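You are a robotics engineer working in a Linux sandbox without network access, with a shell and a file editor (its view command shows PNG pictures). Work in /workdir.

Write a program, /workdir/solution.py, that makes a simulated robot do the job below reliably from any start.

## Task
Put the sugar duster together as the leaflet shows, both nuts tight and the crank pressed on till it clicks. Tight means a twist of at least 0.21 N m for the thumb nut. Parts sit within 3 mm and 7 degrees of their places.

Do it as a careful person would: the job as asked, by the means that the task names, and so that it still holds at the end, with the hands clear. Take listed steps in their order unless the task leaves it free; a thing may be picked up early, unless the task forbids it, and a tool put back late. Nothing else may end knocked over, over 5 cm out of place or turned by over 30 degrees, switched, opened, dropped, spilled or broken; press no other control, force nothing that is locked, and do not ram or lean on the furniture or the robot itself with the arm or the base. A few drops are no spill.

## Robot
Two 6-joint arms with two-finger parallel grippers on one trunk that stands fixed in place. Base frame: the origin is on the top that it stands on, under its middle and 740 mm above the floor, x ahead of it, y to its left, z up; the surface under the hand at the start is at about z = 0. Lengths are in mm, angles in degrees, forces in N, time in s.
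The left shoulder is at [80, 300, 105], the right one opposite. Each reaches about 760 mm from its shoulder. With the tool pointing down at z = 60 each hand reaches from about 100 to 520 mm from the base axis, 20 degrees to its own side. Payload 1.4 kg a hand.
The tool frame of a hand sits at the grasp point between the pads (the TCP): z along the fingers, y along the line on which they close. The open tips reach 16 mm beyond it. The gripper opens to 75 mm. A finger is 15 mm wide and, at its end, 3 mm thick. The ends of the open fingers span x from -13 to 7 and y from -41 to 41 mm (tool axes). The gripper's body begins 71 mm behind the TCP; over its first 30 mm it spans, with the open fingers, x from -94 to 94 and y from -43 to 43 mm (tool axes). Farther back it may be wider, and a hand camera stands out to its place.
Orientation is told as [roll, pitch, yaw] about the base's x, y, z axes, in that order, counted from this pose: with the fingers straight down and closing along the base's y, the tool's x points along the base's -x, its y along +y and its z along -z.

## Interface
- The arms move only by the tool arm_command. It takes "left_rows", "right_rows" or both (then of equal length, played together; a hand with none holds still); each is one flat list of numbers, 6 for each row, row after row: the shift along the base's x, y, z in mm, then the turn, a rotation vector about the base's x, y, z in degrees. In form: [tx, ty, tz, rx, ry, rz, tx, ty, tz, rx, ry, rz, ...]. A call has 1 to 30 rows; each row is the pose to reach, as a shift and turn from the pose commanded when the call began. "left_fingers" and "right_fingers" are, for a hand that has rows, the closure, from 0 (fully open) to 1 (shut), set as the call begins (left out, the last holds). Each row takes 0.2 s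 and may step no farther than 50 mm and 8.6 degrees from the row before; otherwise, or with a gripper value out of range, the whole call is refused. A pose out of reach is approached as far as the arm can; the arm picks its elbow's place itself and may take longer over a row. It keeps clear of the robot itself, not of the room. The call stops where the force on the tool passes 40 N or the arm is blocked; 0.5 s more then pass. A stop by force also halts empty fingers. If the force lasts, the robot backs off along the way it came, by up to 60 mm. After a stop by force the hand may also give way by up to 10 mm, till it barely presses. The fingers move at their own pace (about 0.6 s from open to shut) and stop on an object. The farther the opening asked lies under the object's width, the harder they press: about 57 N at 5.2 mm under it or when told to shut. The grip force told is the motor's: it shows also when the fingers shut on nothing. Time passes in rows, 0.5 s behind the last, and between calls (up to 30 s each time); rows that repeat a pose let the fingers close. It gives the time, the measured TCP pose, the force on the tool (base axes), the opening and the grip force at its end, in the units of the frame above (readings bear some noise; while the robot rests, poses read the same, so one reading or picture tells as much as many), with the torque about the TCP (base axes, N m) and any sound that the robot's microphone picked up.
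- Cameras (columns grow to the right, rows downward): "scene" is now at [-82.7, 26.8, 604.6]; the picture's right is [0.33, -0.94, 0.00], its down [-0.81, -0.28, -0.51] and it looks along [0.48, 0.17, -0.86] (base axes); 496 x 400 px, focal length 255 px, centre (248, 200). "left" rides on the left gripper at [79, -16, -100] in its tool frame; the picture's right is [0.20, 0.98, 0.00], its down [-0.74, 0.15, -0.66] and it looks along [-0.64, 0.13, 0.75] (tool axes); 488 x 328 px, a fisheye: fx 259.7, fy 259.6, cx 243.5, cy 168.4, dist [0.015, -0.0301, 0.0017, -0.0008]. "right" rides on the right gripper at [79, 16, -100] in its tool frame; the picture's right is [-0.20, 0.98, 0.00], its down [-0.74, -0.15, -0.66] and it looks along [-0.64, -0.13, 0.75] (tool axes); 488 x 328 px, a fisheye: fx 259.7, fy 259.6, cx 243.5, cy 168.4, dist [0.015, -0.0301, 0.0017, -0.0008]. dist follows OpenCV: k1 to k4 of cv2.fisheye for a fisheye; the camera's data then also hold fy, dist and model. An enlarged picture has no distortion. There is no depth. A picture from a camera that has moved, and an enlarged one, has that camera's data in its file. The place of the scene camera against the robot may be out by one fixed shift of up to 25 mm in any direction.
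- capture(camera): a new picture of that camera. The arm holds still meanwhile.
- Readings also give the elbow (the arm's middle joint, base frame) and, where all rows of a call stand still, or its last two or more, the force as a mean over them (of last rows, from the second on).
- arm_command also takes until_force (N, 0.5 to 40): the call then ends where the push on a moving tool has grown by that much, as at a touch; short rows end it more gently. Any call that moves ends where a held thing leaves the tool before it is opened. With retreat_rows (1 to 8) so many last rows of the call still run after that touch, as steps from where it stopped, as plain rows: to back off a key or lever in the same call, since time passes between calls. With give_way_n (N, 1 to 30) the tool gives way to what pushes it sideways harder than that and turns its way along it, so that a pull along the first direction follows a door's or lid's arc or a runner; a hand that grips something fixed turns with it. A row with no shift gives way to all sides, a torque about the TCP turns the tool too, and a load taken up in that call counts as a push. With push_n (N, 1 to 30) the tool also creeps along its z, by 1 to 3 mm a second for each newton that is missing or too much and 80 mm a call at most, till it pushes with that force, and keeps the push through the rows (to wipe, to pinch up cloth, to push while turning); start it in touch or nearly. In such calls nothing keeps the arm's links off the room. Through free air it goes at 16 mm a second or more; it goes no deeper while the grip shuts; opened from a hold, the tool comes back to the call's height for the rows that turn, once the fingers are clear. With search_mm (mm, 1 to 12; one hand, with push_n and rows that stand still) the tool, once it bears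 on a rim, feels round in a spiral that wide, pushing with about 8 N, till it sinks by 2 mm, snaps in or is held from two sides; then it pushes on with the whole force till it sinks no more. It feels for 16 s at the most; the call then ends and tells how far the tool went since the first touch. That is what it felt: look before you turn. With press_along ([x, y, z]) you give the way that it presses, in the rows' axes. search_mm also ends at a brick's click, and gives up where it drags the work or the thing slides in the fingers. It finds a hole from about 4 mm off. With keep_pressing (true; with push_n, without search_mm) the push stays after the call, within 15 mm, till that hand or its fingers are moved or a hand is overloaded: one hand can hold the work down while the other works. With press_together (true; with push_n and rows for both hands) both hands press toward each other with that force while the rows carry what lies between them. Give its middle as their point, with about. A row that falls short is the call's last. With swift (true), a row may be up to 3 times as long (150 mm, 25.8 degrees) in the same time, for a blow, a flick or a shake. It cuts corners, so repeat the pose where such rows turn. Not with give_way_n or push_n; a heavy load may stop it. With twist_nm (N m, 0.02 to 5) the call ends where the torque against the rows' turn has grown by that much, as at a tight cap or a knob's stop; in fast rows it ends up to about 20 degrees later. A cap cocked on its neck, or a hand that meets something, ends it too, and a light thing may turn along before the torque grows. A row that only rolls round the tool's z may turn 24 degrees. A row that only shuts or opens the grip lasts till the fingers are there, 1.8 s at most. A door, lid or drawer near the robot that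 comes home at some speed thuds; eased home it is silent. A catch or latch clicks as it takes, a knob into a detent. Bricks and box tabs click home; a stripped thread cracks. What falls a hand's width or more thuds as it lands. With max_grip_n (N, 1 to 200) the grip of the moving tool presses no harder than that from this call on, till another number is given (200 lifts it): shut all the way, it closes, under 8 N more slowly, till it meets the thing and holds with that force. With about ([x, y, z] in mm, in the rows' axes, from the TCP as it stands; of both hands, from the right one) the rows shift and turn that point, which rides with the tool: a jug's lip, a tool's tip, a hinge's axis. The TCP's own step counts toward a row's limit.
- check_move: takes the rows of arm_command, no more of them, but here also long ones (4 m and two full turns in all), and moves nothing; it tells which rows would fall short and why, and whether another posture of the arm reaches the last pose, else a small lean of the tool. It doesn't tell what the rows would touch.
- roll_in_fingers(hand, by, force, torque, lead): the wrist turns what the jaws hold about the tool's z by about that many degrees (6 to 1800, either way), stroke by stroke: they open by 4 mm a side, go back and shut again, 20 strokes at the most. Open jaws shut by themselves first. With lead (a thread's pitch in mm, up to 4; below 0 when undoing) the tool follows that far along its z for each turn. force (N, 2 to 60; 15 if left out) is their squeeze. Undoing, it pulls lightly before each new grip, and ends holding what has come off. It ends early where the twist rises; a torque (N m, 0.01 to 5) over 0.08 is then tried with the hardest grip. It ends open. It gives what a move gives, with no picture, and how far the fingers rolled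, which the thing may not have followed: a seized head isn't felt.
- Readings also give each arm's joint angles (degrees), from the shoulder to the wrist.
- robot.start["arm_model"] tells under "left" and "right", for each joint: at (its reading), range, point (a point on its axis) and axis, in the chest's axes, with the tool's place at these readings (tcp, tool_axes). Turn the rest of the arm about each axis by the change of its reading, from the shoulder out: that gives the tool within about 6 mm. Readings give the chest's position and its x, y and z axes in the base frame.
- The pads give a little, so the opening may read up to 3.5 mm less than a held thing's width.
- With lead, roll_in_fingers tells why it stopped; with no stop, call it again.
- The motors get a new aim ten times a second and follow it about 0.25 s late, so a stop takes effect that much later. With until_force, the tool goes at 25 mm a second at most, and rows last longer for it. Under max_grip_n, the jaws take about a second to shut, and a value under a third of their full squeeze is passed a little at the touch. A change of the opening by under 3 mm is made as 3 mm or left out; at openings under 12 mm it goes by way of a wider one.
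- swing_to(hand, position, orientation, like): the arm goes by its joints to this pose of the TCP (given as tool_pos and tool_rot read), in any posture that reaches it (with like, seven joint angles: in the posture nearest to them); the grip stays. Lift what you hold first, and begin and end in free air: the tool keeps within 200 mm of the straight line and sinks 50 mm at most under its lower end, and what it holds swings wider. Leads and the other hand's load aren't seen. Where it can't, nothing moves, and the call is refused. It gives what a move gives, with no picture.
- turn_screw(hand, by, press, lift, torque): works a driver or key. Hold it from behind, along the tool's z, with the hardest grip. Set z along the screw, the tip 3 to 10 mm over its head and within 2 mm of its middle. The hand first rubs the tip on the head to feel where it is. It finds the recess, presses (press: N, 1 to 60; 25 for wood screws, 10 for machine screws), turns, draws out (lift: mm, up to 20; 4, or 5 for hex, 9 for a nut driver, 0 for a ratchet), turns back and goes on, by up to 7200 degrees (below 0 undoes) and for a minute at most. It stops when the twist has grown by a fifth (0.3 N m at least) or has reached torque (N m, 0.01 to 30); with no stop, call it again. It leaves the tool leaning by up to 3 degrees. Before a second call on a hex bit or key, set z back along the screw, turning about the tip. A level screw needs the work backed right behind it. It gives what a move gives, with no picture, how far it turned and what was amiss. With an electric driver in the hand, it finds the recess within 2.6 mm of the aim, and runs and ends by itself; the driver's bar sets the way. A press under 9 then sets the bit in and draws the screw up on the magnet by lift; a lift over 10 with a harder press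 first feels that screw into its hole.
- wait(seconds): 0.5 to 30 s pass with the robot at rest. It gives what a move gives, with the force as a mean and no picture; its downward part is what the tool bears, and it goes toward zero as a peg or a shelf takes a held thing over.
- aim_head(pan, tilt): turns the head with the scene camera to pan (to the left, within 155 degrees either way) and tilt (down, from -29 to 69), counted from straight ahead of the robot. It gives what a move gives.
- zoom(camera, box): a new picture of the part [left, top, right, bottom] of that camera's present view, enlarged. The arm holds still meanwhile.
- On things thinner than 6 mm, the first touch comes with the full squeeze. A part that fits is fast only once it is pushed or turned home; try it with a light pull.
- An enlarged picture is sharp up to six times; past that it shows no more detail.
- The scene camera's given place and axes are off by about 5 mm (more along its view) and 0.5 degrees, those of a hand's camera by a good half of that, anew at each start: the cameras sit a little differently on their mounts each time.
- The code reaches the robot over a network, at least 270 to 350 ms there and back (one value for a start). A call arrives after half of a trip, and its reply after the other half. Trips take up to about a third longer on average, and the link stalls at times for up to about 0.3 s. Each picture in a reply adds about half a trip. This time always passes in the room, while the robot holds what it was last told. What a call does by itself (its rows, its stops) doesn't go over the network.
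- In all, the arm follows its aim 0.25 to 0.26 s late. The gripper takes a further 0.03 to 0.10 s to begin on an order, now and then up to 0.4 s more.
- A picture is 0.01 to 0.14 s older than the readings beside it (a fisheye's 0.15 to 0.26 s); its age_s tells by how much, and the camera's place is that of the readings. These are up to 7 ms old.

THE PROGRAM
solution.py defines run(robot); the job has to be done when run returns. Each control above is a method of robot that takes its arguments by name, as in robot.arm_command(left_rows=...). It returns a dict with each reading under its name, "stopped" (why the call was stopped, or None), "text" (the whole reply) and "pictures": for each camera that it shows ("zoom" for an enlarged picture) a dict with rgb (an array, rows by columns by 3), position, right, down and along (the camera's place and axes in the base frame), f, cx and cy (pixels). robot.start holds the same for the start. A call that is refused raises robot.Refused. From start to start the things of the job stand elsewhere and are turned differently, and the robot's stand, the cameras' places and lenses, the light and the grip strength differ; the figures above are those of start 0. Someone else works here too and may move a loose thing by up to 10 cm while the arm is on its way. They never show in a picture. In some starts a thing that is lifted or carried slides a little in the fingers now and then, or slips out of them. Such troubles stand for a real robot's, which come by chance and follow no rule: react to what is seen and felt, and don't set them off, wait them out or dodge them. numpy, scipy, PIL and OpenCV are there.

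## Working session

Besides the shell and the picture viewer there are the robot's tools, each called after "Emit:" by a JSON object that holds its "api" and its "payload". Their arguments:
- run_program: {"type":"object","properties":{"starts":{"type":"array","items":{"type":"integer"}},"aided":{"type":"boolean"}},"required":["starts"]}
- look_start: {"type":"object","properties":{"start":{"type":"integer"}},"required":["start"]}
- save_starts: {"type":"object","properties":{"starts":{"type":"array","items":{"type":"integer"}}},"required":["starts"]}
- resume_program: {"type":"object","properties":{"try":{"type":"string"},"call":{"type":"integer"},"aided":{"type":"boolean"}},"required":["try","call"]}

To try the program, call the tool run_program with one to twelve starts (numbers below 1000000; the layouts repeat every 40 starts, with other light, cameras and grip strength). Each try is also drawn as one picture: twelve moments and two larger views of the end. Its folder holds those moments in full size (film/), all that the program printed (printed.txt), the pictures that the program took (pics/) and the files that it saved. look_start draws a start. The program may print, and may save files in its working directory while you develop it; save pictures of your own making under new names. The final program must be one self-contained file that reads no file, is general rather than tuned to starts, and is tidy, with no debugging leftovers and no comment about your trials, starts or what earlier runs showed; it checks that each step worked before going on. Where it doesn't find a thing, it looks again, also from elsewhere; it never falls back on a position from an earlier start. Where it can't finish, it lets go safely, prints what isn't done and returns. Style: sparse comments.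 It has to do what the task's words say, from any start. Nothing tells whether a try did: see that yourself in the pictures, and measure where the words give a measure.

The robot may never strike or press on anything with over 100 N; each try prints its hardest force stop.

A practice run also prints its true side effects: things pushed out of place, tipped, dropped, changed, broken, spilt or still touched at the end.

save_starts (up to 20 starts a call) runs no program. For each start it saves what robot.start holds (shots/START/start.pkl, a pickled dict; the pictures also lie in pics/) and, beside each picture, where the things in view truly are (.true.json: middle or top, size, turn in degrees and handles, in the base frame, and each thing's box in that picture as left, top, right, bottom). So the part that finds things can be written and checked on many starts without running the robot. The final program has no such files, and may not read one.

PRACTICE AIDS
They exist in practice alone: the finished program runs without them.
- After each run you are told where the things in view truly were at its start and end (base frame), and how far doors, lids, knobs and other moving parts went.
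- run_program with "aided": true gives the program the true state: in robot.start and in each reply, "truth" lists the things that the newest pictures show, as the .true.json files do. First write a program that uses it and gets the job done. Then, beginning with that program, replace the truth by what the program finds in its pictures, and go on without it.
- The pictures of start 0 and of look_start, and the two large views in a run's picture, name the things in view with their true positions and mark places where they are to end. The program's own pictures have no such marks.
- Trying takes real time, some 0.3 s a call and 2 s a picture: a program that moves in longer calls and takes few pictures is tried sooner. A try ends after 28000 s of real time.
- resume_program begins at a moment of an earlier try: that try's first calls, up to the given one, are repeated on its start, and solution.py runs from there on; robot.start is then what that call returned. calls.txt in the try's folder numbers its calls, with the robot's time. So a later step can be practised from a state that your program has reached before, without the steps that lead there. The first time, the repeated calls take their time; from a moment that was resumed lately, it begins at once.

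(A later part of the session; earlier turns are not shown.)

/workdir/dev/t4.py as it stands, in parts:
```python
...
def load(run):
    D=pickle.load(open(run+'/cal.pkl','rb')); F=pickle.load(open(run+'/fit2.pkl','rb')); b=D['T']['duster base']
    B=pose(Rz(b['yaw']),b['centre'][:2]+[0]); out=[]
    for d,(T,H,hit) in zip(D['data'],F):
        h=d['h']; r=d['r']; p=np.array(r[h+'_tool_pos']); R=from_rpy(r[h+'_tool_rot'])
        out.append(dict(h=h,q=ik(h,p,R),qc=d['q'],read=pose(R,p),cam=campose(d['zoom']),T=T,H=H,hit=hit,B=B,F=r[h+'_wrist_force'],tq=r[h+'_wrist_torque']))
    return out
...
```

```bash
cd /workdir; cat dev/k0.py dev/v0.py
```

```text
import numpy as np
from scipy.spatial.transform import Rotation as Rot
R0=np.diag([-1.,1,-1])
def rv(v): return Rot.from_rotvec(np.asarray(v,float),degrees=True).as_matrix()
def vr(R): return Rot.from_matrix(R).as_rotvec(degrees=True)
def from_rpy(a): return Rot.from_euler('xyz',a,degrees=True).as_matrix()@R0
def to_rpy(R): return Rot.from_matrix(R@R0).as_euler('xyz',degrees=True)
def tool(az,tilt,roll=0):
    return rv([0,0,az])@rv([0,-tilt,0])@rv([0,0,roll])@R0
class Arm:
    def __init__(s,robot,h):
        s.robot=robot; s.h=h; s.take(robot.start); s.log=[]
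        s.axis=np.array([60,300. if h=='left' else -300.])
    def take(s,r):
        s.r=r; s.p=np.array(r[s.h+'_tool_pos']); s.R=from_rpy(r[s.h+'_tool_rot']); s.q=np.array(r[s.h+'_joint angles'])
    def rel(s,d,w,step=30,astep=6,**k):
        n=max(1,int(np.ceil(max(np.linalg.norm(d)/step,np.linalg.norm(w)/astep))))
        n=min(n,30)
        rows=[float(x) for i in range(1,n+1) for x in np.r_[d,w]*i/n]
        r=s.robot.arm_command(**{s.h+'_rows':rows},**k); s.take(r)
        if r['stopped'] or 'reach' in r['text']: print('!!',r['stopped'],[l for l in r['text'].split('\n') if 'reach' in l])
        return r
    def go(s,p,R,it=1,**k):
        for i in range(it):
            r=s.rel(np.asarray(p)-s.p,vr(R@s.R.T),**k)
        return r
    def az(s,p): return np.degrees(np.arctan2(p[1]-s.axis[1],p[0]-s.axis[0]))
def project(pic,P):
    M=np.array([pic['right'],pic['down'],pic['along']]); c=(np.atleast_2d(P)-np.array(pic['position']))@M.T
    if pic.get('model')=='fisheye':
        r=np.hypot(c[:,0],c[:,1]); th=np.arctan2(r,c[:,2]); k=pic['dist']
        td=th*(1+k[0]*th**2+k[1]*th**4+k[2]*th**6+k[3]*th**8)
        return np.c_[pic['cx']+pic['f']*td*c[:,0]/r,pic['cy']+pic['fy']*td*c[:,1]/r]
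    return np.c_[pic['cx']+pic['f']*c[:,0]/c[:,2],pic['cy']+pic.get('fy',pic['f'])*c[:,1]/c[:,2]]

SIDE={'left':1,'right':-1}
QLO=np.array([-148.,-88,2,-88,2,-118]); QHI=np.array([173.,118,175,88,178,118])
def Rx(a): c,s=np.cos(np.radians(a)),np.sin(np.radians(a)); return np.array([[1,0,0],[0,c,-s],[0,s,c]])
def Ry(a): c,s=np.cos(np.radians(a)),np.sin(np.radians(a)); return np.array([[c,0,s],[0,1,0],[-s,0,c]])
def Rz(a): c,s=np.cos(np.radians(a)),np.sin(np.radians(a)); return np.array([[c,-s,0],[s,c,0],[0,0,1]])
def fk(h,q,full=False):
    s=SIDE[h]
    A=Rz(-s*q[0]); p0=np.array([60,300.*s,105]); p1=p0+A@[20,0,0]
    B=A@Ry(q[1]); p2=p1+B@[0,0,264]
    C=B@Ry(q[2]-90); p3=p2+C@[245,0,60]
    D=C@Ry(q[3]-90); p4=p3+D@[0,0,-74]
    E=D@Rx(s*(q[4]-90)); F=E@Rz(s*q[5]); p=p4+F@[-44.05,0,-166.27]
    if full: return p,F@R0,[p0,p1,p2,p3,p4,p4],[-s*A[:,2],A[:,1],A[:,1],A[:,1],s*D[:,0],s*E[:,2]]
    return p,F@R0
def ik(h,p,R):
    s=SIDE[h]; F=R@R0; W=p-F@[-44.05,0,-166.27]-[60,300*s,105]
    a=np.degrees(np.arctan2(W[1],W[0])); G=Rz(-a)@F
    q5=-np.degrees(np.arcsin(np.clip(G[1,2],-1,1))); ph=np.degrees(np.arctan2(G[0,2],G[2,2])); q6=np.degrees(np.arctan2(G[1,0],G[1,1]))
    x=np.hypot(W[0],W[1])-20+74*np.sin(np.radians(ph)); z=W[2]+74*np.cos(np.radians(ph))
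    L=np.hypot(245,60); c=(x*x+z*z-264**2-L*L)/(2*264*L)
    if abs(c)>1: return None
    e=np.arccos(c); q2=np.degrees(np.arctan2(x,z)-np.arctan2(L*np.sin(e),264+L*np.cos(e))); q3=np.degrees(e+np.arctan2(60,245))
    return np.array([-s*a,q2,q3,ph+180-q2-q3,90+s*q5,s*q6])
def margin(q): return -99 if q is None else min((q-QLO).min(),(QHI-q).min())
def q6(r,h): return np.delete(np.array(r[h+'_joint angles']),2)
def jgo(A,q1,**k):
    q0=q6(A.r,A.h); p0,Rs=fk(A.h,q0)
    for n in range(2,200):
        P=[fk(A.h,q0+(q1-q0)*i/n) for i in range(n+1)]
        if all(np.linalg.norm(P[i+1][0]-P[i][0])<40 and np.linalg.norm(vr(P[i+1][1]@P[i][1].T))<7.5 for i in range(n)): break
    i=0
    while i<n:
        j=min(n,i+20)
        rows=[float(x) for p,R in P[i+1:j+1] for x in np.r_[p-P[i][0],vr(R@P[i][1].T)]]
        r=A.robot.arm_command(**{A.h+'_rows':rows},**k); A.take(r); i=j
        if r['stopped'] or 'reach' in r['text']: print('!!',r['stopped'],[l for l in r['text'].split('\n') if 'reach' in l])
    return r
import numpy as np, cv2
from scipy.spatial.transform import Rotation as Rot
from scipy.ndimage import map_coordinates
def pose(R=np.eye(3),p=(0,0,0)):
    T=np.eye(4); T[:3,:3]=R; T[:3,3]=p; return T
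def inv(T): return pose(T[:3,:3].T,-T[:3,:3].T@T[:3,3])
def app(T,P): return np.asarray(P,float)@T[:3,:3].T+T[:3,3]
def expm(x): return pose(Rot.from_rotvec(x[3:],degrees=True).as_matrix(),x[:3])
def logm(T): return np.r_[T[:3,3],Rot.from_matrix(T[:3,:3]).as_rotvec(degrees=True)]
def campose(pic):
    U,_,V=np.linalg.svd(np.array([pic['right'],pic['down'],pic['along']]).T); return pose(U@V,pic['position'])

class Shape:
    def __init__(s): s.solids=[]; s.segs=[]; s.circles=[]; s.sides=[]
    def circle(s,r,z,c=(0,0)): s.circles.append((c[0],c[1],z,r)); return s
    def side(s,r,z0,z1,c=(0,0),r1=None): s.sides.append((c[0],c[1],r,z0,r if r1 is None else r1,z1)); return s
    def seg(s,a,b): s.segs.append(np.array([a,b],float)); return s
    def rect(s,hx,hy,z,c=(0,0)):
        P=[(c[0]+a*hx,c[1]+b*hy,z) for a,b in ((-1,-1),(1,-1),(1,1),(-1,1))]
        for i in range(4): s.seg(P[i-1],P[i])
        return s
    def posts(s,hx,hy,z0,z1,c=(0,0)):
        for a in (-1,1):
            for b in (-1,1): s.seg((c[0]+a*hx,c[1]+b*hy,z0),(c[0]+a*hx,c[1]+b*hy,z1))
        return s
    def cyl(s,r,z0,z1,c=(0,0),bore=0):
        s.solids.append((('c',c,r,z0,z1),('c',c,bore,z0-1,z1+1) if bore else None)); return s
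    def box(s,hx,hy,z0,z1,c=(0,0),bore=0):
        f=lambda a,b,d:('p',np.r_[np.eye(3),-np.eye(3)],np.array([c[0]+a,c[1]+b,z1+d,a-c[0],b-c[1],d-z0]))
        s.solids.append((f(hx,hy,0),f(bore,bore,1) if bore else None)); return s
    def samples(s,eye,step,counts=None):
        P=[];D=[];N=[]
        def count(l):
            n=counts[len(N)] if counts is not None else max(2,int(l/step)); N.append(n); return (np.arange(n)+.5)/n
        def line(a,b):
            t=count(np.linalg.norm(b-a))[:,None]; P.append(a+(b-a)*t); D.append(np.tile((b-a)/np.linalg.norm(b-a),(len(t),1)))
        for a,b in s.segs: line(a,b)
        for x,y,z,r in s.circles:
            t=count(max(2*np.pi*r,12*step))*2*np.pi; c,n=np.cos(t),np.sin(t)
            P.append(np.c_[x+r*c,y+r*n,z+0*t]); D.append(np.c_[-n,c,0*t])
        for x,y,r0,z0,r1,z1 in s.sides:
            d=np.hypot(eye[0]-x,eye[1]-y); re=r0+(r1-r0)*(eye[2]-z0)/(z1-z0)
            w=np.arccos(np.clip(re/d,-1,1)); a0=np.arctan2(eye[1]-y,eye[0]-x)
            for a in (a0-w,a0+w):
                line(np.array([x+r0*np.cos(a),y+r0*np.sin(a),z0]),np.array([x+r1*np.cos(a),y+r1*np.sin(a),z1]))
        return np.vstack(P),np.vstack(D),N
    def hides(s,eye,P,skip=.4):
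        D=eye-P; L=np.linalg.norm(D,axis=1); D=D/L[:,None]; out=np.zeros(len(P),bool)
        for body,hole in s.solids:
            a,b=span(body,P,D); a=np.maximum(a,0); b=np.minimum(b,L); l=b-a
            if hole:
                c,d=span(hole,P,D); l=l-np.maximum(0,np.minimum(b,d)-np.maximum(a,c))
            out|=l>skip
        return out
def span(prim,P,D):
    if prim[0]=='p':
        den=D@prim[1].T; den=np.where(np.abs(den)<1e-9,1e-9,den); t=(prim[2]-P@prim[1].T)/den
        return np.where(den<0,t,-1e9).max(1),np.where(den>0,t,1e9).min(1)
    _,c,r,z0,z1=prim; Q=P[:,:2]-c
    A=(D[:,:2]**2).sum(1)+1e-12; B=(Q*D[:,:2]).sum(1); w=np.sqrt(np.maximum(B*B-A*((Q*Q).sum(1)-r*r),0))
    dz=np.where(np.abs(D[:,2])<1e-9,1e-9,D[:,2]); t0,t1=(z0-P[:,2])/dz,(z1-P[:,2])/dz
    return np.maximum((-B-w)/A,np.minimum(t0,t1)),np.minimum((-B+w)/A,np.maximum(t0,t1))

class View:
    def __init__(s,pic):
        s.pic=pic; s.rgb=np.asarray(pic['rgb']); s.f=pic['f']; s.c=np.array([pic['cx'],pic['cy']])-.5; s.T=campose(pic)
        s.h,s.w=s.rgb.shape[:2]
        im=cv2.GaussianBlur(s.rgb.astype(np.float32),(0,0),.8); s.im=im
        s.gx=cv2.Sobel(im,-1,1,0,scale=1/8); s.gy=cv2.Sobel(im,-1,0,1,scale=1/8); s._dt=None
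    def px(s,C): return C[...,:2]/np.maximum(C[...,2:],1)*s.f+s.c
    def inside(s,u,m=3): return (u[...,0]>m)&(u[...,0]<s.w-1-m)&(u[...,1]>m)&(u[...,1]<s.h-1-m)
    def dt(s):
        if s._dt is None:
            xx,yy,xy=(s.gx**2).mean(2),(s.gy**2).mean(2),(s.gx*s.gy).mean(2)
            a=.5*np.arctan2(2*xy,xx-yy); m=np.sqrt(np.maximum((xx+yy)/2+np.sqrt(((xx-yy)/2)**2+xy**2),0))
            e=cv2.Canny((m*np.cos(a)*16).astype(np.int16),(m*np.sin(a)*16).astype(np.int16),2*16,4*16,L2gradient=True)>0
            s._dt=np.array([cv2.distanceTransform((~(e&(np.abs(np.cos(a-k*np.pi/8))>.94))).astype(np.uint8),cv2.DIST_L2,3) for k in range(8)])
        return s._dt
def visible(view,shape,T,others=(),px=4,counts=None):
    eye=inv(T)[:3,3]; P,D,N=shape.samples(eye,px*np.linalg.norm(T[:3,3])/view.f,counts)
    C=app(T,P); u=view.px(C); ok=view.inside(u)&(C[:,2]>20)&~shape.hides(eye,P)
    for sh,To in others:
        Ti=inv(To); ok&=~sh.hides(Ti[:3,3],app(Ti,C))
    return P,D,N,ok
def normals(view,T,P,D):
    u=view.px(app(T,P)); t=view.px(app(T,P+.05*D))-u; t/=np.linalg.norm(t,axis=1)[:,None]+1e-12
    return u,np.c_[-t[:,1],t[:,0]]
def candidates(view,u,n,reach,k=3):
    s=np.arange(-reach-1,reach+1.01,.5); X=(u[:,None,0]+n[:,None,0]*s).astype(np.float32); Y=(u[:,None,1]+n[:,None,1]*s).astype(np.float32)
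    gx=cv2.remap(view.gx,X,Y,cv2.INTER_CUBIC); gy=cv2.remap(view.gy,X,Y,cv2.INTER_CUBIC)
    a=np.sqrt(((gx*n[:,None,None,0]+gy*n[:,None,None,1])**2).mean(2)); b=np.sqrt(((gy*n[:,None,None,0]-gx*n[:,None,None,1])**2).mean(2))
    m=a[:,1:-1]; peak=np.where((m>a[:,:-2])&(m>=a[:,2:])&(m>1.2)&(b[:,1:-1]<.5*m+.3),m,0)
    i=np.argsort(-peak,axis=1)[:,:k]; r=np.arange(len(u))[:,None]; w=peak[r,i]
    off=s[i+1]+.25*(a[r,i]-a[r,i+2])/np.minimum(a[r,i]-2*a[r,i+1]+a[r,i+2],-1e-6)
    return np.where(w>0,off,1e3),w
def jac(view,T,P,n):
    C=app(T,P); z=C[:,2]
    g=np.c_[n[:,0],n[:,1],-(n[:,0]*C[:,0]+n[:,1]*C[:,1])/z]*(view.f/z)[:,None]@T[:3,:3]
    return np.c_[g,np.cross(P,g)*np.pi/180]
def coarse(view,shape,T,cov,others=(),rng=np.random.default_rng(0)):
    P,D,N,ok=visible(view,shape,T,others,px=7); P,D=P[ok],D[ok]
    u,n=normals(view,T,P,D); k=np.round(np.arctan2(n[:,1],n[:,0])*8/np.pi).astype(int)%8; dt=view.dt()
    mu=np.zeros(6); S=cov; best=None; I=np.linalg.inv(cov)
    for it,cap in enumerate((25,15,10,6,4,3)):
        X=rng.multivariate_normal(mu,S,1500 if it==0 else 600)
        if best is not None: X[:len(best)]=best
        R=T[:3,:3]@Rot.from_rotvec(X[:,3:],degrees=True).as_matrix(); C=P@R.transpose(0,2,1)+app(T,X[:,:3])[:,None]
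        U=view.px(C); ins=view.inside(U,0); U=np.where(ins[...,None],U+.5,0).astype(int)
        cost=np.where(ins,np.minimum(dt[k,U[...,1],U[...,0]],cap),cap*.6).mean(1)/cap+.002*((X@I)*X).sum(1)
        best=X[np.argsort(cost)[:30]]; mu=best[:10].mean(0); S=np.cov(best.T)*1.3+cov*1e-3
    return T@expm(best[0])
def refine(view,shape,T,cov,others=(),T0=None,sched=((6,3),(4,1.5),(3,.8),(2,.6))):
    T0=T if T0 is None else T0; I=np.linalg.inv(cov)
    for reach,sig in sched:
        P,D,N,ok=visible(view,shape,T,others); P,D=P[ok],D[ok]
        u,n=normals(view,T,P,D); off,st=candidates(view,u,n,reach); r=np.arange(len(u))
        for it in range(4):
            e=off-((view.px(app(T,P))-u)*n).sum(1)[:,None]
            W=np.minimum(st/6,1)/(1+(e/sig)**2)**2; j=W.argmax(1); w=W[r,j]; e=e[r,j]
            J=jac(view,T,P,n); H=(J.T*w)@J*.2
            T=T@expm(np.linalg.solve(H+I,(J.T*w)@e*.2+I@logm(inv(T)@T0)))
    good=np.abs(e)<1
    return dict(T=T,H=H,hit=good.mean(),rms=np.sqrt((e[good]**2).mean()),P=P,e=e,w=w,N=N,ok=ok,n=n,u=u+n*off[r,j][:,None])
def draw(view,items,scale=2):
    im=cv2.resize(view.rgb,None,fx=scale,fy=scale,interpolation=cv2.INTER_CUBIC)
    for f in items:
        for p,e in zip(view.px(app(f['T'],f['P'])),f['e']):
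            cv2.circle(im,tuple(np.round(((p+.5)*scale-.5)*16).astype(int)),16,(0,255,0) if abs(e)<1 else (255,0,255),-1,cv2.LINE_AA,4)
    return im
def adj(T):
    R,p=T[:3,:3],T[:3,3]; K=np.array([[0,-p[2],p[1]],[p[2],0,-p[0]],[-p[1],p[0],0]])
    return np.block([[R,K@R*np.pi/180],[np.zeros((3,3)),R]])
```

```bash
cd /workdir; for f in e2 t3 t4 t6 t9 t10 geo mont; do echo "### $f"; cat dev/$f.py; done; python3 -c "
import json
for t in json.load(open('shots/0/pics/000_scene.true.json')) if True else []: print(t)
"; ls runs/004_start0/pics; python3 -c "import numba" ; which gcc cc
```

```text
### e2
import time,os,pickle
def run(robot):
    T={}
    for t in robot.start['truth']: T.setdefault(t['name'],t)
    rng=np.random.default_rng(1); data=[]
    arms={h:Arm(robot,h) for h in SIDE}
    park=np.array([0,-35,90,60,90,0.]); qc={}
    def swing(h,q):
        p,R=fk(h,q); r=robot.swing_to(hand=h,position=list(map(float,p)),orientation=list(map(float,to_rpy(R))),like=list(map(float,np.insert(q,2,0)))); arms[h].take(r); qc[h]=q
    def cmd(h,seq):
        p0,Rs=fk(h,qc[h]); r=robot.arm_command(**{h+'_rows':[float(x) for q in seq for p,R in [fk(h,q)] for x in np.r_[p-p0,vr(R@Rs.T)]]},swift=True); qc[h]=seq[-1]; arms[h].take(r); return r
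    d0=np.array([.4,1.2,-.6,.7,.7,.7]); pt=[a*(-1)**i for i,a in enumerate(np.linspace(1.8,.8,5)) for _ in range(2)]+[0,0]
    for h in arms: swing(h,np.r_[q6(arms[h].r,h)[0],park[1:]]); swing(h,park)
    for h,A in arms.items():
        n=0
        while n<24:
            c=np.array(T['duster base']['centre'])
            R=tool(A.az(c)+rng.uniform(-70,70),rng.uniform(-10,45),rng.uniform(-70,70))
            d=R@np.array([rng.uniform(-.6,-.15),rng.uniform(-.3,.3),.94]); d/=np.linalg.norm(d); dist=rng.uniform(200,420)
            p=c-d*dist-R@[79,0,-100]; q=ik(h,p,R)
            if margin(q)<4 or q[2]<28 or p[2]<(165 if np.linalg.norm(p[:2]-c[:2])>110 else 110) or abs(q[4]-90)>65 or p[0]<200: continue
            n+=1; q0=qc[h]; m=int(np.abs(q-q0).max()/9)+2
            cmd(h,[q0+(q-q0)*i/m for i in range(1,m+1)]); cmd(h,[q+d0*a for a in pt])
            s=SIDE[h]; Rc=R@np.array([[.203*s,.979,0],[-.739,.153*s,-.656],[-.643,.133*s,.755]]).T
            pic=dict(robot.start['pictures'][h],position=p+R@[78,-16*s,-100],right=Rc[:,0],down=Rc[:,1],along=Rc[:,2])
            u=project(pic,c)[0]; w=min(260*330/dist,300); x0=int(np.clip(u[0]-w/2,0,488-w)); y0=int(np.clip(u[1],1,326))
            z=robot.zoom(camera=h,box=[x0,y0,x0+int(w),y0+2])
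            for t in z['truth']: T[t['name']]=t
            data.append(dict(h=h,q=q,r={k:v for k,v in A.r.items() if k!='pictures'},zoom=z['pictures']['zoom'],base=T['duster base']))
        q0=qc[h]; m=int(np.abs(park-q0).max()/9)+2; cmd(h,[q0+(park-q0)*i/m for i in range(1,m+1)])
    r=robot.capture(camera='scene'); pic=r['pictures']['scene']; u=project(pic,c)[0]
    z=robot.zoom(camera='scene',box=[int(u[0]-55),int(u[1]-45),int(u[0]+55),int(u[1]+45)])
    pickle.dump(dict(data=data,T=T,scene=pic,szoom=z['pictures']['zoom']),open('cal.pkl','wb'))
    robot.aim_head(pan=0,tilt=40); pic=robot.capture(camera='scene')['pictures']['scene']; out=[]
    al=np.array(pic['along']); c=np.array(pic['position'])+al*480
    for name,R in (('side',np.c_[np.cross(al,[0,-1,0]),al,[0,-1,0]]),('top',np.c_[-al,np.cross([0,-1,0],-al),[0,-1,0]])):
        U,_,V=np.linalg.svd(R); R=U@V; q=ik('left',c+[0,-20,0],R); print(name,q)
        if margin(q)<0: continue
        swing('left',q); robot.wait(seconds=1)
        for cl in (0,1):
            robot.arm_command(left_rows=[0]*30,left_fingers=cl)
            z=robot.zoom(camera='scene',box=[120,140,290,260]); out.append((z['pictures']['zoom'],robot.wait(seconds=.5)))
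    pickle.dump(out,open('grip.pkl','wb'))
### t3
from t2 import *
from geo import *
def base(t=12,sx=100,so=14,si=8.5,top=44,pr=4,pt=38,hx=125,hy=75,px=0,py=0):
    s=Shape().box(hx,hy,0,t).rect(hx,hy,t).cyl(pr,t,pt).side(pr,t+2,pt-3)
    for x in (-sx,sx): s.box(so,so,t,top,(x,0),si).rect(so,so,top,(x,0)).rect(si,si,top,(x,0)).posts(so,so,t,top,(x,0))
    return s
if __name__=='__main__':
  for run in ['runs/005_start1','runs/005_start4']:
    D=pickle.load(open(run+'/cal.pkl','rb')); F=pickle.load(open(run+'/fit.pkl','rb'))
    obs=[dict(view=View(d['zoom']),T=T,cov=np.eye(6)*1e4) for d,T in zip(D['data'],F)]
    par=geofit(base,dict(t=13.4,sx=98,so=13.8,si=8.3,top=44,pr=4,hx=124.7,hy=74.6),['t','so','si','pr','hx','hy'],obs,rounds=7)
    pickle.dump([(o['T'],o['fit']['H'],o['fit']['hit']) for o in obs],open(run+'/fit2.pkl','wb'))

### t4
from t2 import *
from scipy.optimize import least_squares
CAM={h:pose(np.linalg.svd(np.array([[.203*s,.979,0],[-.739,.153*s,-.656],[-.643,.133*s,.755]]).T)[0]@np.linalg.svd(np.array([[.203*s,.979,0],[-.739,.153*s,-.656],[-.643,.133*s,.755]]).T)[2],[78.3,-16.2*s,-99.6]) for h,s in SIDE.items()}
def load(run):
    D=pickle.load(open(run+'/cal.pkl','rb')); F=pickle.load(open(run+'/fit2.pkl','rb')); b=D['T']['duster base']
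    B=pose(Rz(b['yaw']),b['centre'][:2]+[0]); out=[]
    for d,(T,H,hit) in zip(D['data'],F):
        h=d['h']; r=d['r']; p=np.array(r[h+'_tool_pos']); R=from_rpy(r[h+'_tool_rot'])
        out.append(dict(h=h,q=ik(h,p,R),qc=d['q'],read=pose(R,p),cam=campose(d['zoom']),T=T,H=H,hit=hit,B=B,F=r[h+'_wrist_force'],tq=r[h+'_wrist_torque']))
    return out
if __name__=='__main__':
  for run in ['runs/005_start1','runs/005_start4']:
    O=load(run)
    for h in SIDE:
        print(run,h,'cam-in-tool',np.mean([logm(inv(CAM[h])@inv(o['read'])@o['cam']) for o in O if o['h']==h],0),np.std([logm(inv(CAM[h])@inv(o['read'])@o['cam']) for o in O if o['h']==h],0))
        for o in O:
            if o['h']!=h: continue
            Tt=o['B']@inv(o['T'])@inv(CAM[h]); q=ik(h,Tt[:3,3],Tt[:3,:3])
            if run[-1]=='1':print(o['q'].round(0),'dq',q-o['q'],'dp',(Tt[:3,3]-o['read'][:3,3]).round(1),'dr',vr(Tt[:3,:3]@o['read'][:3,:3].T).round(1),'%.2f'%o['hit'])
### t6
from t4 import *
def grav(h,q):
    p,R,P,A=fk(h,q,True)
    ms=[(1.0,(P[1]+P[2])/2,1),(1.0,(P[2]+P[3])/2,2),(.4,(P[3]+P[4])/2,3),(.4,P[4],4),(.7,P[4]+R@[0,0,70],5)]
    return np.array([sum(np.cross(c-P[j],[0,0,-9.81*m])@A[j] for m,c,k in ms if k>=j)/1000 for j in range(6)])
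def prep(run):
    O=load(run); prev={}
    for o in O:
        h=o['h']; T=o['cam']@inv(CAM[h]); o['q']=ik(h,T[:3,3],T[:3,:3]); o['g']=grav(h,o['q'])
        o['dir']=np.tanh((o['q']-prev.get(h,np.array([0,-35,90,60,90,0.])))/2); prev[h]=o['q']
        o['L']=np.linalg.cholesky(np.linalg.inv(np.linalg.inv(o['H'])+np.diag([.2,.2,.2,.05,.05,.05])**2)).T
    return O
blocks={'off':(6,5),'cam':(6,[3,3,3,.5,.5,.5]),'g':(6,2),'bl':(6,1),'gain':(6,3),'sg':(6,1),'root':(6,[5,5,5,2,2,2]),'sin':(12,2)}
def model(h,o,x):
    z=np.zeros(6); q=o['q']+x.get('off',z)+x.get('g',z)*o['g']+x.get('bl',z)*o['dir']+x.get('gain',z)*(o['q']-[0,0,90,60,90,0])/100+x.get('sg',z)*np.tanh(o['g']/.1)
    if 'sin' in x: q=q+x['sin'][:6]*np.sin(np.radians(o['q']))+x['sin'][6:]*np.cos(np.radians(o['q']))
    p,R=fk(h,q); return expm(x.get('root',z))@pose(R,p)@CAM[h]@expm(x.get('cam',z))
def fit(O,h,use):
    Os=[o for o in O if o['h']==h and o['hit']>.8]; sig=np.concatenate([np.broadcast_to(blocks[k][1],blocks[k][0]) for k in use]+[[.4,.4,.3]])
    def unpack(v):
        x={};i=0
        for k in use: x[k]=v[i:i+blocks[k][0]]; i+=blocks[k][0]
        return x,expm([v[-3],v[-2],0,0,0,v[-1]])
    def err(v):
        x,dB=unpack(v); return [logm(inv(o['T'])@inv(model(h,o,x))@o['B']@dB) for o in Os]
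    r=least_squares(lambda v:np.r_[np.concatenate([o['L']@e for o,e in zip(Os,err(v))]),v/sig],np.zeros(len(sig)))
    E=np.array(err(r.x)); print(h,use,'rms',E.std(0)); 
    for k,v in unpack(r.x)[0].items(): print('     ',k,v)
    return E,Os
if __name__=='__main__':
  for run in ['runs/005_start1','runs/005_start4']:
    O=prep(run)
    for h in SIDE:
        for use in (['off','cam'],['off','cam','g'],['off','cam','g','bl'],['off','cam','g','bl','root','gain','sg']): fit(O,h,use)
### t9
from t6 import *
def prep2(run,src):
    O=pickle.load(open(run+'/obs.pkl','rb')); key=O[-1]['key']; O=[o for o in O if o['key']==key]
    for o in O:
        h=o['h']; T=o['cam']@inv(CAM[h]) if src=='cam' else o['read']; o['q']=ik(h,T[:3,3],T[:3,:3]); o['g']=grav(h,o['q'])
        o['dir']=np.tanh((o['qc']-o['q'])/.3)
        o['L']=np.linalg.cholesky(np.linalg.inv(np.linalg.inv(o['H'])+np.diag([.2,.2,.2,.05,.05,.05])**2)).T
    return O
import io,contextlib
if __name__=='__main__':
  uses=[['off','cam'],['off','cam','root'],['off','cam','gain'],['off','cam','g'],['off','cam','sin'],['off','cam','g','sg','bl'],['off','cam','root','g'],['off','cam','root','g','gain'],['off','cam','root','g','sin','sg','bl']]
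  for src in ('cam','read'):
    for use in uses if src=='cam' else uses[:1]+uses[-1:]:
        res=[]
        for run in ['runs/009_start1','runs/009_start3','runs/009_start8']:
            O=prep2(run,src)
            for h in SIDE:
                with contextlib.redirect_stdout(io.StringIO()): E,Os=fit(O,h,use)
                res.append(np.r_[np.sqrt((E**2).mean(0)),np.mean([((o['L']@e)**2).sum() for o,e in zip(Os,E)])])
        print(src,use,np.mean(res,0),np.array(res)[:,-1].round(1),flush=True)
### t10
from t9 import *
blocks['g']=(6,[.1,.2,.2,.7,.7,.7]); blocks['off']=(6,[2,1,1,3,3,3]); blocks['cam']=(6,[2,2,2,.3,.3,.3]); blocks['bl']=(6,.15)
def model2(h,o,x):
    z=np.zeros(6); q=o['q']+x['off']+x['g']*o['g']+x['bl']*o['dir']
    p,R=fk(h,q); C=pose(p=[60,300*SIDE[h],0]); return C@expm(x['root'])@inv(C)@pose(R,p)@CAM[h]@expm(x['cam'])
import t6; t6.model=model2; blocks['root']=(6,[3,3,3,1,1,.01])
for run in ['runs/009_start1','runs/009_start3','runs/009_start4','runs/009_start8']:
    O=prep2(run,'read')
    for h in SIDE: fit(O,h,['off','cam','root','g','bl'])
print(np.array([o['g'] for o in O[::5]]))
### geo
from v0 import *
def geofit(factory,par,free,obs,rounds=4,scheds=None,verbose=True):
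    """obs: list of dict(view,T,cov,others); refines par[free] and each T"""
    par=dict(par)
    for rd in range(rounds):
        sh=factory(**par); A=np.eye(len(free))*1e-2; b=np.zeros(len(free)); hits=[]
        sched=((6,3),(5,2.5)) if rd==0 else ((4,1.5),) if rd<rounds-2 else ((3,.8),)
        for o in obs:
            v=o['view']; f=refine(v,sh,o['T'],o['cov'],o.get('others',()),T0=o.get('T0'),sched=sched); o['T']=T=f['T']; o['fit']=f; hits.append(f['hit'])
            if f['hit']<.3: continue
            eye=inv(T)[:3,3]; P=sh.samples(eye,1,f['N'])[0][f['ok']]; u=v.px(app(T,P))
            e=((f['u']-u)*f['n']).sum(1); e=np.where(f['w']>1e-4,e,0); w=f['w']
            G=np.array([((v.px(app(T,factory(**{**par,k:par[k]+.01}).samples(eye,1,f['N'])[0][f['ok']]))-u)*f['n']).sum(1)/.01 for k in free]).T
            J=jac(v,T,P,f['n']); Hi=np.linalg.inv((J.T*w)@J+5*np.linalg.inv(o['cov'])); GJ=(G.T*w)@J
            A+=(G.T*w)@G-GJ@Hi@GJ.T; b+=(G.T*w)@e-GJ@Hi@((J.T*w)@e+5*np.linalg.inv(o['cov'])@logm(inv(T)@o.get('T0',T)))
        d=np.linalg.solve(A,b)
        for k,x in zip(free,d): par[k]+=float(x)
        if verbose: print('hit %.2f'%np.mean(hits),{k:round(par[k],2) for k in free})
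    return par
### mont
import sys
from PIL import Image, ImageDraw
def mont(fs,out,cols=3,scale=1):
    ims=[Image.open(f).convert('RGB') for f in fs]
    w=max(i.width for i in ims); h=max(i.height for i in ims)
    W=Image.new('RGB',(w*cols,h*((len(ims)+cols-1)//cols)))
    for i,im in enumerate(ims):
        ImageDraw.Draw(im).text((2,2),fs[i].split('/')[-1],fill=(255,255,0))
        W.paste(im,((i%cols)*w,(i//cols)*h))
    if scale!=1: W=W.resize((int(W.width*scale),int(W.height*scale)),Image.LANCZOS)
    W.save(out)
if __name__=='__main__':
    mont(sys.argv[3:],'/workdir/m1.png',int(sys.argv[1]),float(sys.argv[2]))
time_s
things
000_left.json
000_left.png
000_right.json
000_right.png
000_scene.json
000_scene.png
003_right.json
003_right.png
004_zoom.json
004_zoom.png
008_right.json
008_right.png
009_zoom.json
009_zoom.png
012_right.json
012_right.png
013_zoom.json
013_zoom.png
017_right.json
017_right.png
018_zoom.json
018_zoom.png
022_right.json
022_right.png
023_zoom.json
023_zoom.png
026_right.json
026_right.png
027_zoom.json
027_zoom.png
031_right.json
031_right.png
032_zoom.json
032_zoom.png
036_left.json
036_left.png
037_zoom.json
037_zoom.png
041_left.json
041_left.png
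042_zoom.json
042_zoom.png
045_left.json
045_left.png
046_zoom.json
046_zoom.png
050_left.json
050_left.png
051_zoom.json
051_zoom.pngTraceback (most recent call last):
  File "<string>", line 1, in <module>
    import numba
ModuleNotFoundError: No module named 'numba'
which: no gcc in (/usr/local/sbin:/usr/local/bin:/usr/sbin:/usr/bin:/sbin:/bin)
which: no cc in (/usr/local/sbin:/usr/local/bin:/usr/sbin:/usr/bin:/sbin:/bin)
```

View /workdir/start0/pics/000_scene.png

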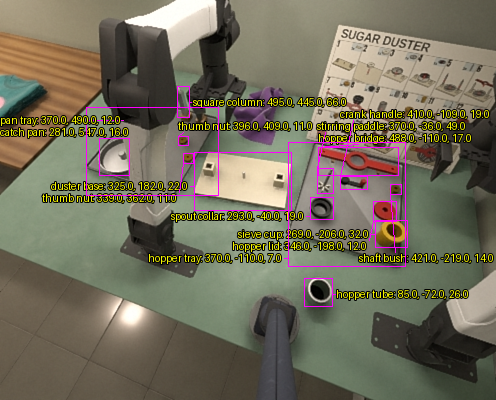

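```bash
cd /workdir; python3 dev/mont.py 4 1 runs/004_start0/pics/*zoom.png; python3 -c "
import json
for t in json.load(open('shots/0/pics/000_scene.true.json'))['things']: print(t)
"; ls runs/001_start0/pics runs/003_start0/pics
```

```text
{'name': 'duster base', 'centre': [325.0, 182.0, 22.0], 'size': [250.0, 150.0, 44.0], 'yaw': -82.0, 'tilt': 0, 'foot_top_z': [0.0, 44.0], 'box': [194, 152, 291, 210]}
{'name': 'catch pan', 'centre': [281.0, 547.0, 16.0], 'size': [132.0, 129.0, 24.0], 'yaw': -149.0, 'tilt': 0, 'foot_top_z': [4.0, 28.0], 'box': [99, 138, 129, 175]}
{'name': 'wire grid', 'centre': [448.0, 550.0, 17.0], 'size': [114.0, 114.0, 26.0], 'yaw': -90.0, 'tilt': 0, 'foot_top_z': [4.0, 30.0]}
{'name': 'hopper bridge', 'centre': [488.0, -110.0, 17.0], 'size': [224.0, 62.0, 10.0], 'yaw': -90.0, 'tilt': 0, 'foot_top_z': [12.0, 22.0], 'box': [318, 147, 398, 175]}
{'name': 'square column', 'centre': [495.0, 445.0, 66.0], 'size': [16.0, 16.0, 124.0], 'yaw': -90.0, 'tilt': 0, 'foot_top_z': [4.0, 128.0], 'box': [177, 86, 189, 117]}
{'name': 'spout collar', 'centre': [293.0, -40.0, 19.0], 'size': [56.0, 56.0, 30.0], 'yaw': -40.0, 'tilt': 0, 'foot_top_z': [4.0, 34.0], 'box': [310, 197, 333, 219]}
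{'name': 'hopper tube', 'centre': [85.0, -72.0, 26.0], 'size': [48.0, 47.0, 52.0], 'yaw': -3.0, 'tilt': 0, 'foot_top_z': [0.0, 52.0], 'box': [304, 278, 332, 306]}
{'name': 'sieve cup', 'centre': [269.0, -206.0, 32.0], 'size': [54.0, 53.0, 55.0], 'yaw': 77.0, 'tilt': 0, 'foot_top_z': [4.0, 59.0], 'box': [375, 220, 407, 247]}
{'name': 'stirring paddle', 'centre': [370.0, -36.0, 49.0], 'size': [34.0, 30.0, 89.0], 'yaw': 116.0, 'tilt': 0, 'foot_top_z': [4.0, 93.0], 'box': [317, 168, 333, 193]}
{'name': 'hopper lid', 'centre': [346.0, -198.0, 12.0], 'size': [54.0, 54.0, 16.0], 'yaw': -6.0, 'tilt': 0, 'foot_top_z': [4.0, 20.0], 'box': [373, 201, 396, 221]}
{'name': 'shaft bush', 'centre': [421.0, -219.0, 14.0], 'size': [24.0, 23.0, 20.0], 'yaw': 152.0, 'tilt': 0, 'foot_top_z': [4.0, 24.0], 'box': [390, 184, 401, 194]}
{'name': 'thumb nut', 'centre': [339.0, 362.0, 11.0], 'size': [28.0, 27.0, 14.0], 'yaw': -135.0, 'tilt': 0, 'foot_top_z': [4.0, 18.0], 'box': [183, 153, 193, 163]}
{'name': 'thumb nut', 'centre': [396.0, 409.0, 11.0], 'size': [28.0, 27.0, 14.0], 'yaw': 28.0, 'tilt': 0, 'foot_top_z': [4.0, 18.0], 'box': [178, 136, 188, 145]}
{'name': 'crank handle', 'centre': [410.0, -109.0, 19.0], 'size': [64.0, 22.0, 30.0], 'yaw': -90.0, 'tilt': 0, 'foot_top_z': [4.0, 34.0], 'box': [340, 176, 367, 189]}
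{'name': 'hopper tray', 'centre': [370.0, -110.0, 7.0], 'size': [270.0, 320.0, 13.0], 'yaw': -90.0, 'tilt': 0, 'foot_top_z': [0.0, 13.0], 'box': [288, 142, 405, 266]}
{'name': 'pan tray', 'centre': [370.0, 490.0, 12.0], 'size': [290.0, 320.0, 24.0], 'yaw': -90.0, 'tilt': 0, 'foot_top_z': [0.0, 24.0], 'box': [86, 107, 218, 195]}
runs/001_start0/pics:
000_left.json
000_left.png
000_right.json
000_right.png
000_scene.json
000_scene.png
002_scene.json
002_scene.png
003_zoom.json
003_zoom.png
004_zoom.json
004_zoom.png
005_zoom.json
005_zoom.png
006_zoom.json
006_zoom.png
007_zoom.json
007_zoom.png

runs/003_start0/pics:
000_left.json
000_left.png
000_right.json
000_right.png
000_scene.json
000_scene.png
003_scene.json
003_scene.png
004_zoom.json
004_zoom.png
005_zoom.json
005_zoom.png
006_zoom.json
006_zoom.png
007_zoom.json
007_zoom.png
008_zoom.json
008_zoom.png
009_zoom.json
009_zoom.png
010_zoom.json
010_zoom.png
011_zoom.json
011_zoom.png
012_zoom.json
012_zoom.png
013_zoom.json
013_zoom.png
014_zoom.json
014_zoom.png
015_zoom.json
015_zoom.png
```

View /workdir/m1.png

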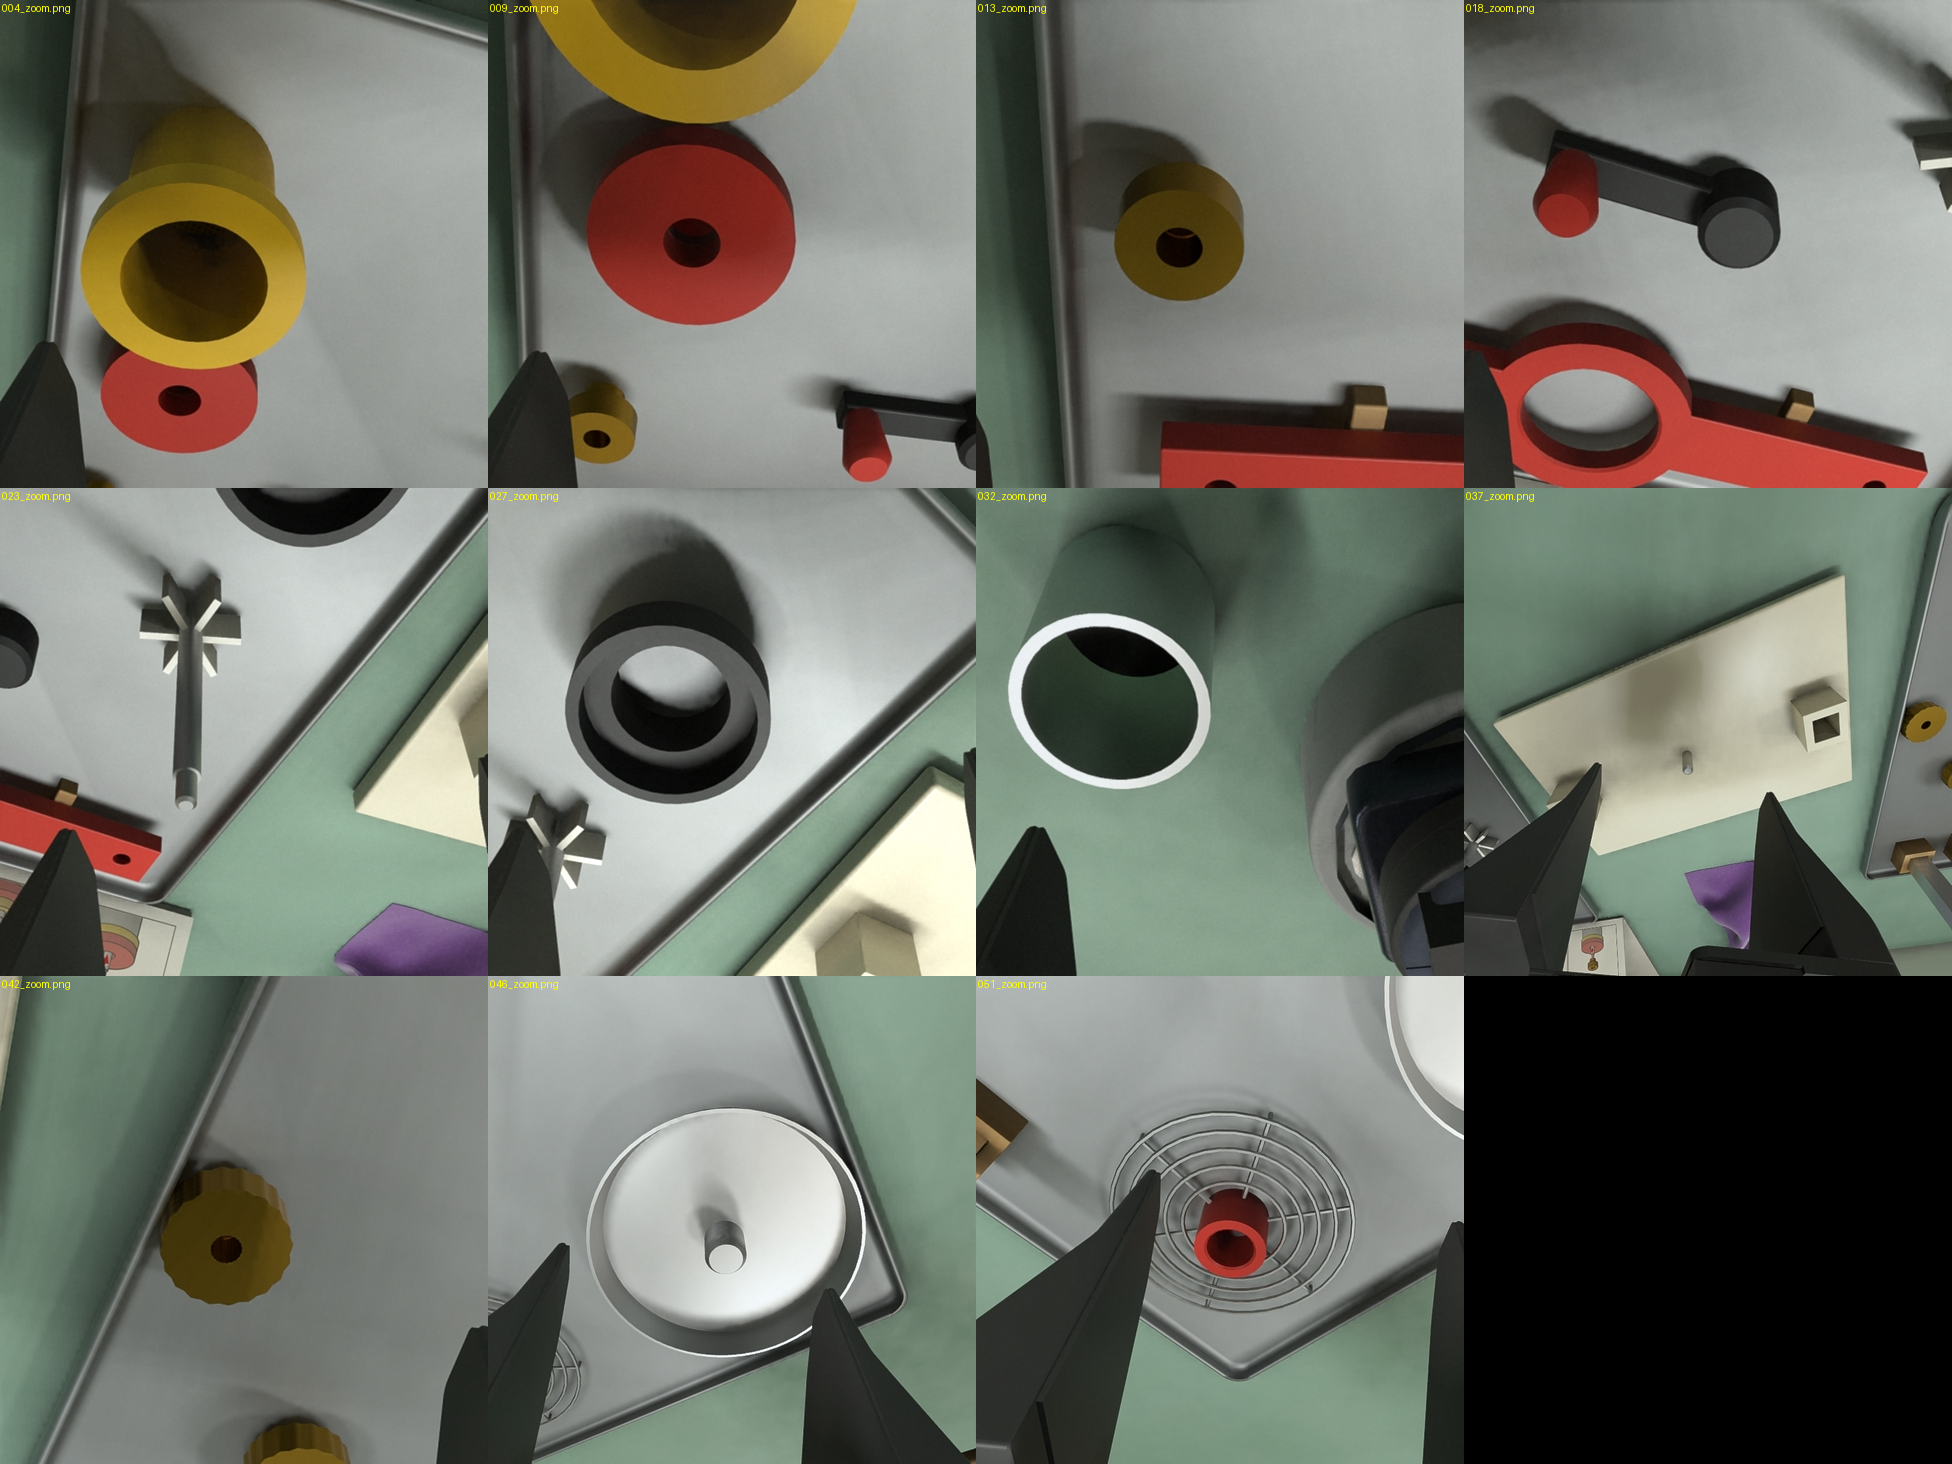

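```bash
cd /workdir; python3 dev/mont.py 4 1 runs/003_start0/pics/0{04,05,06,07,08,09,10,11,12,13,14,15}_zoom.png
```

```text
(no output)
```

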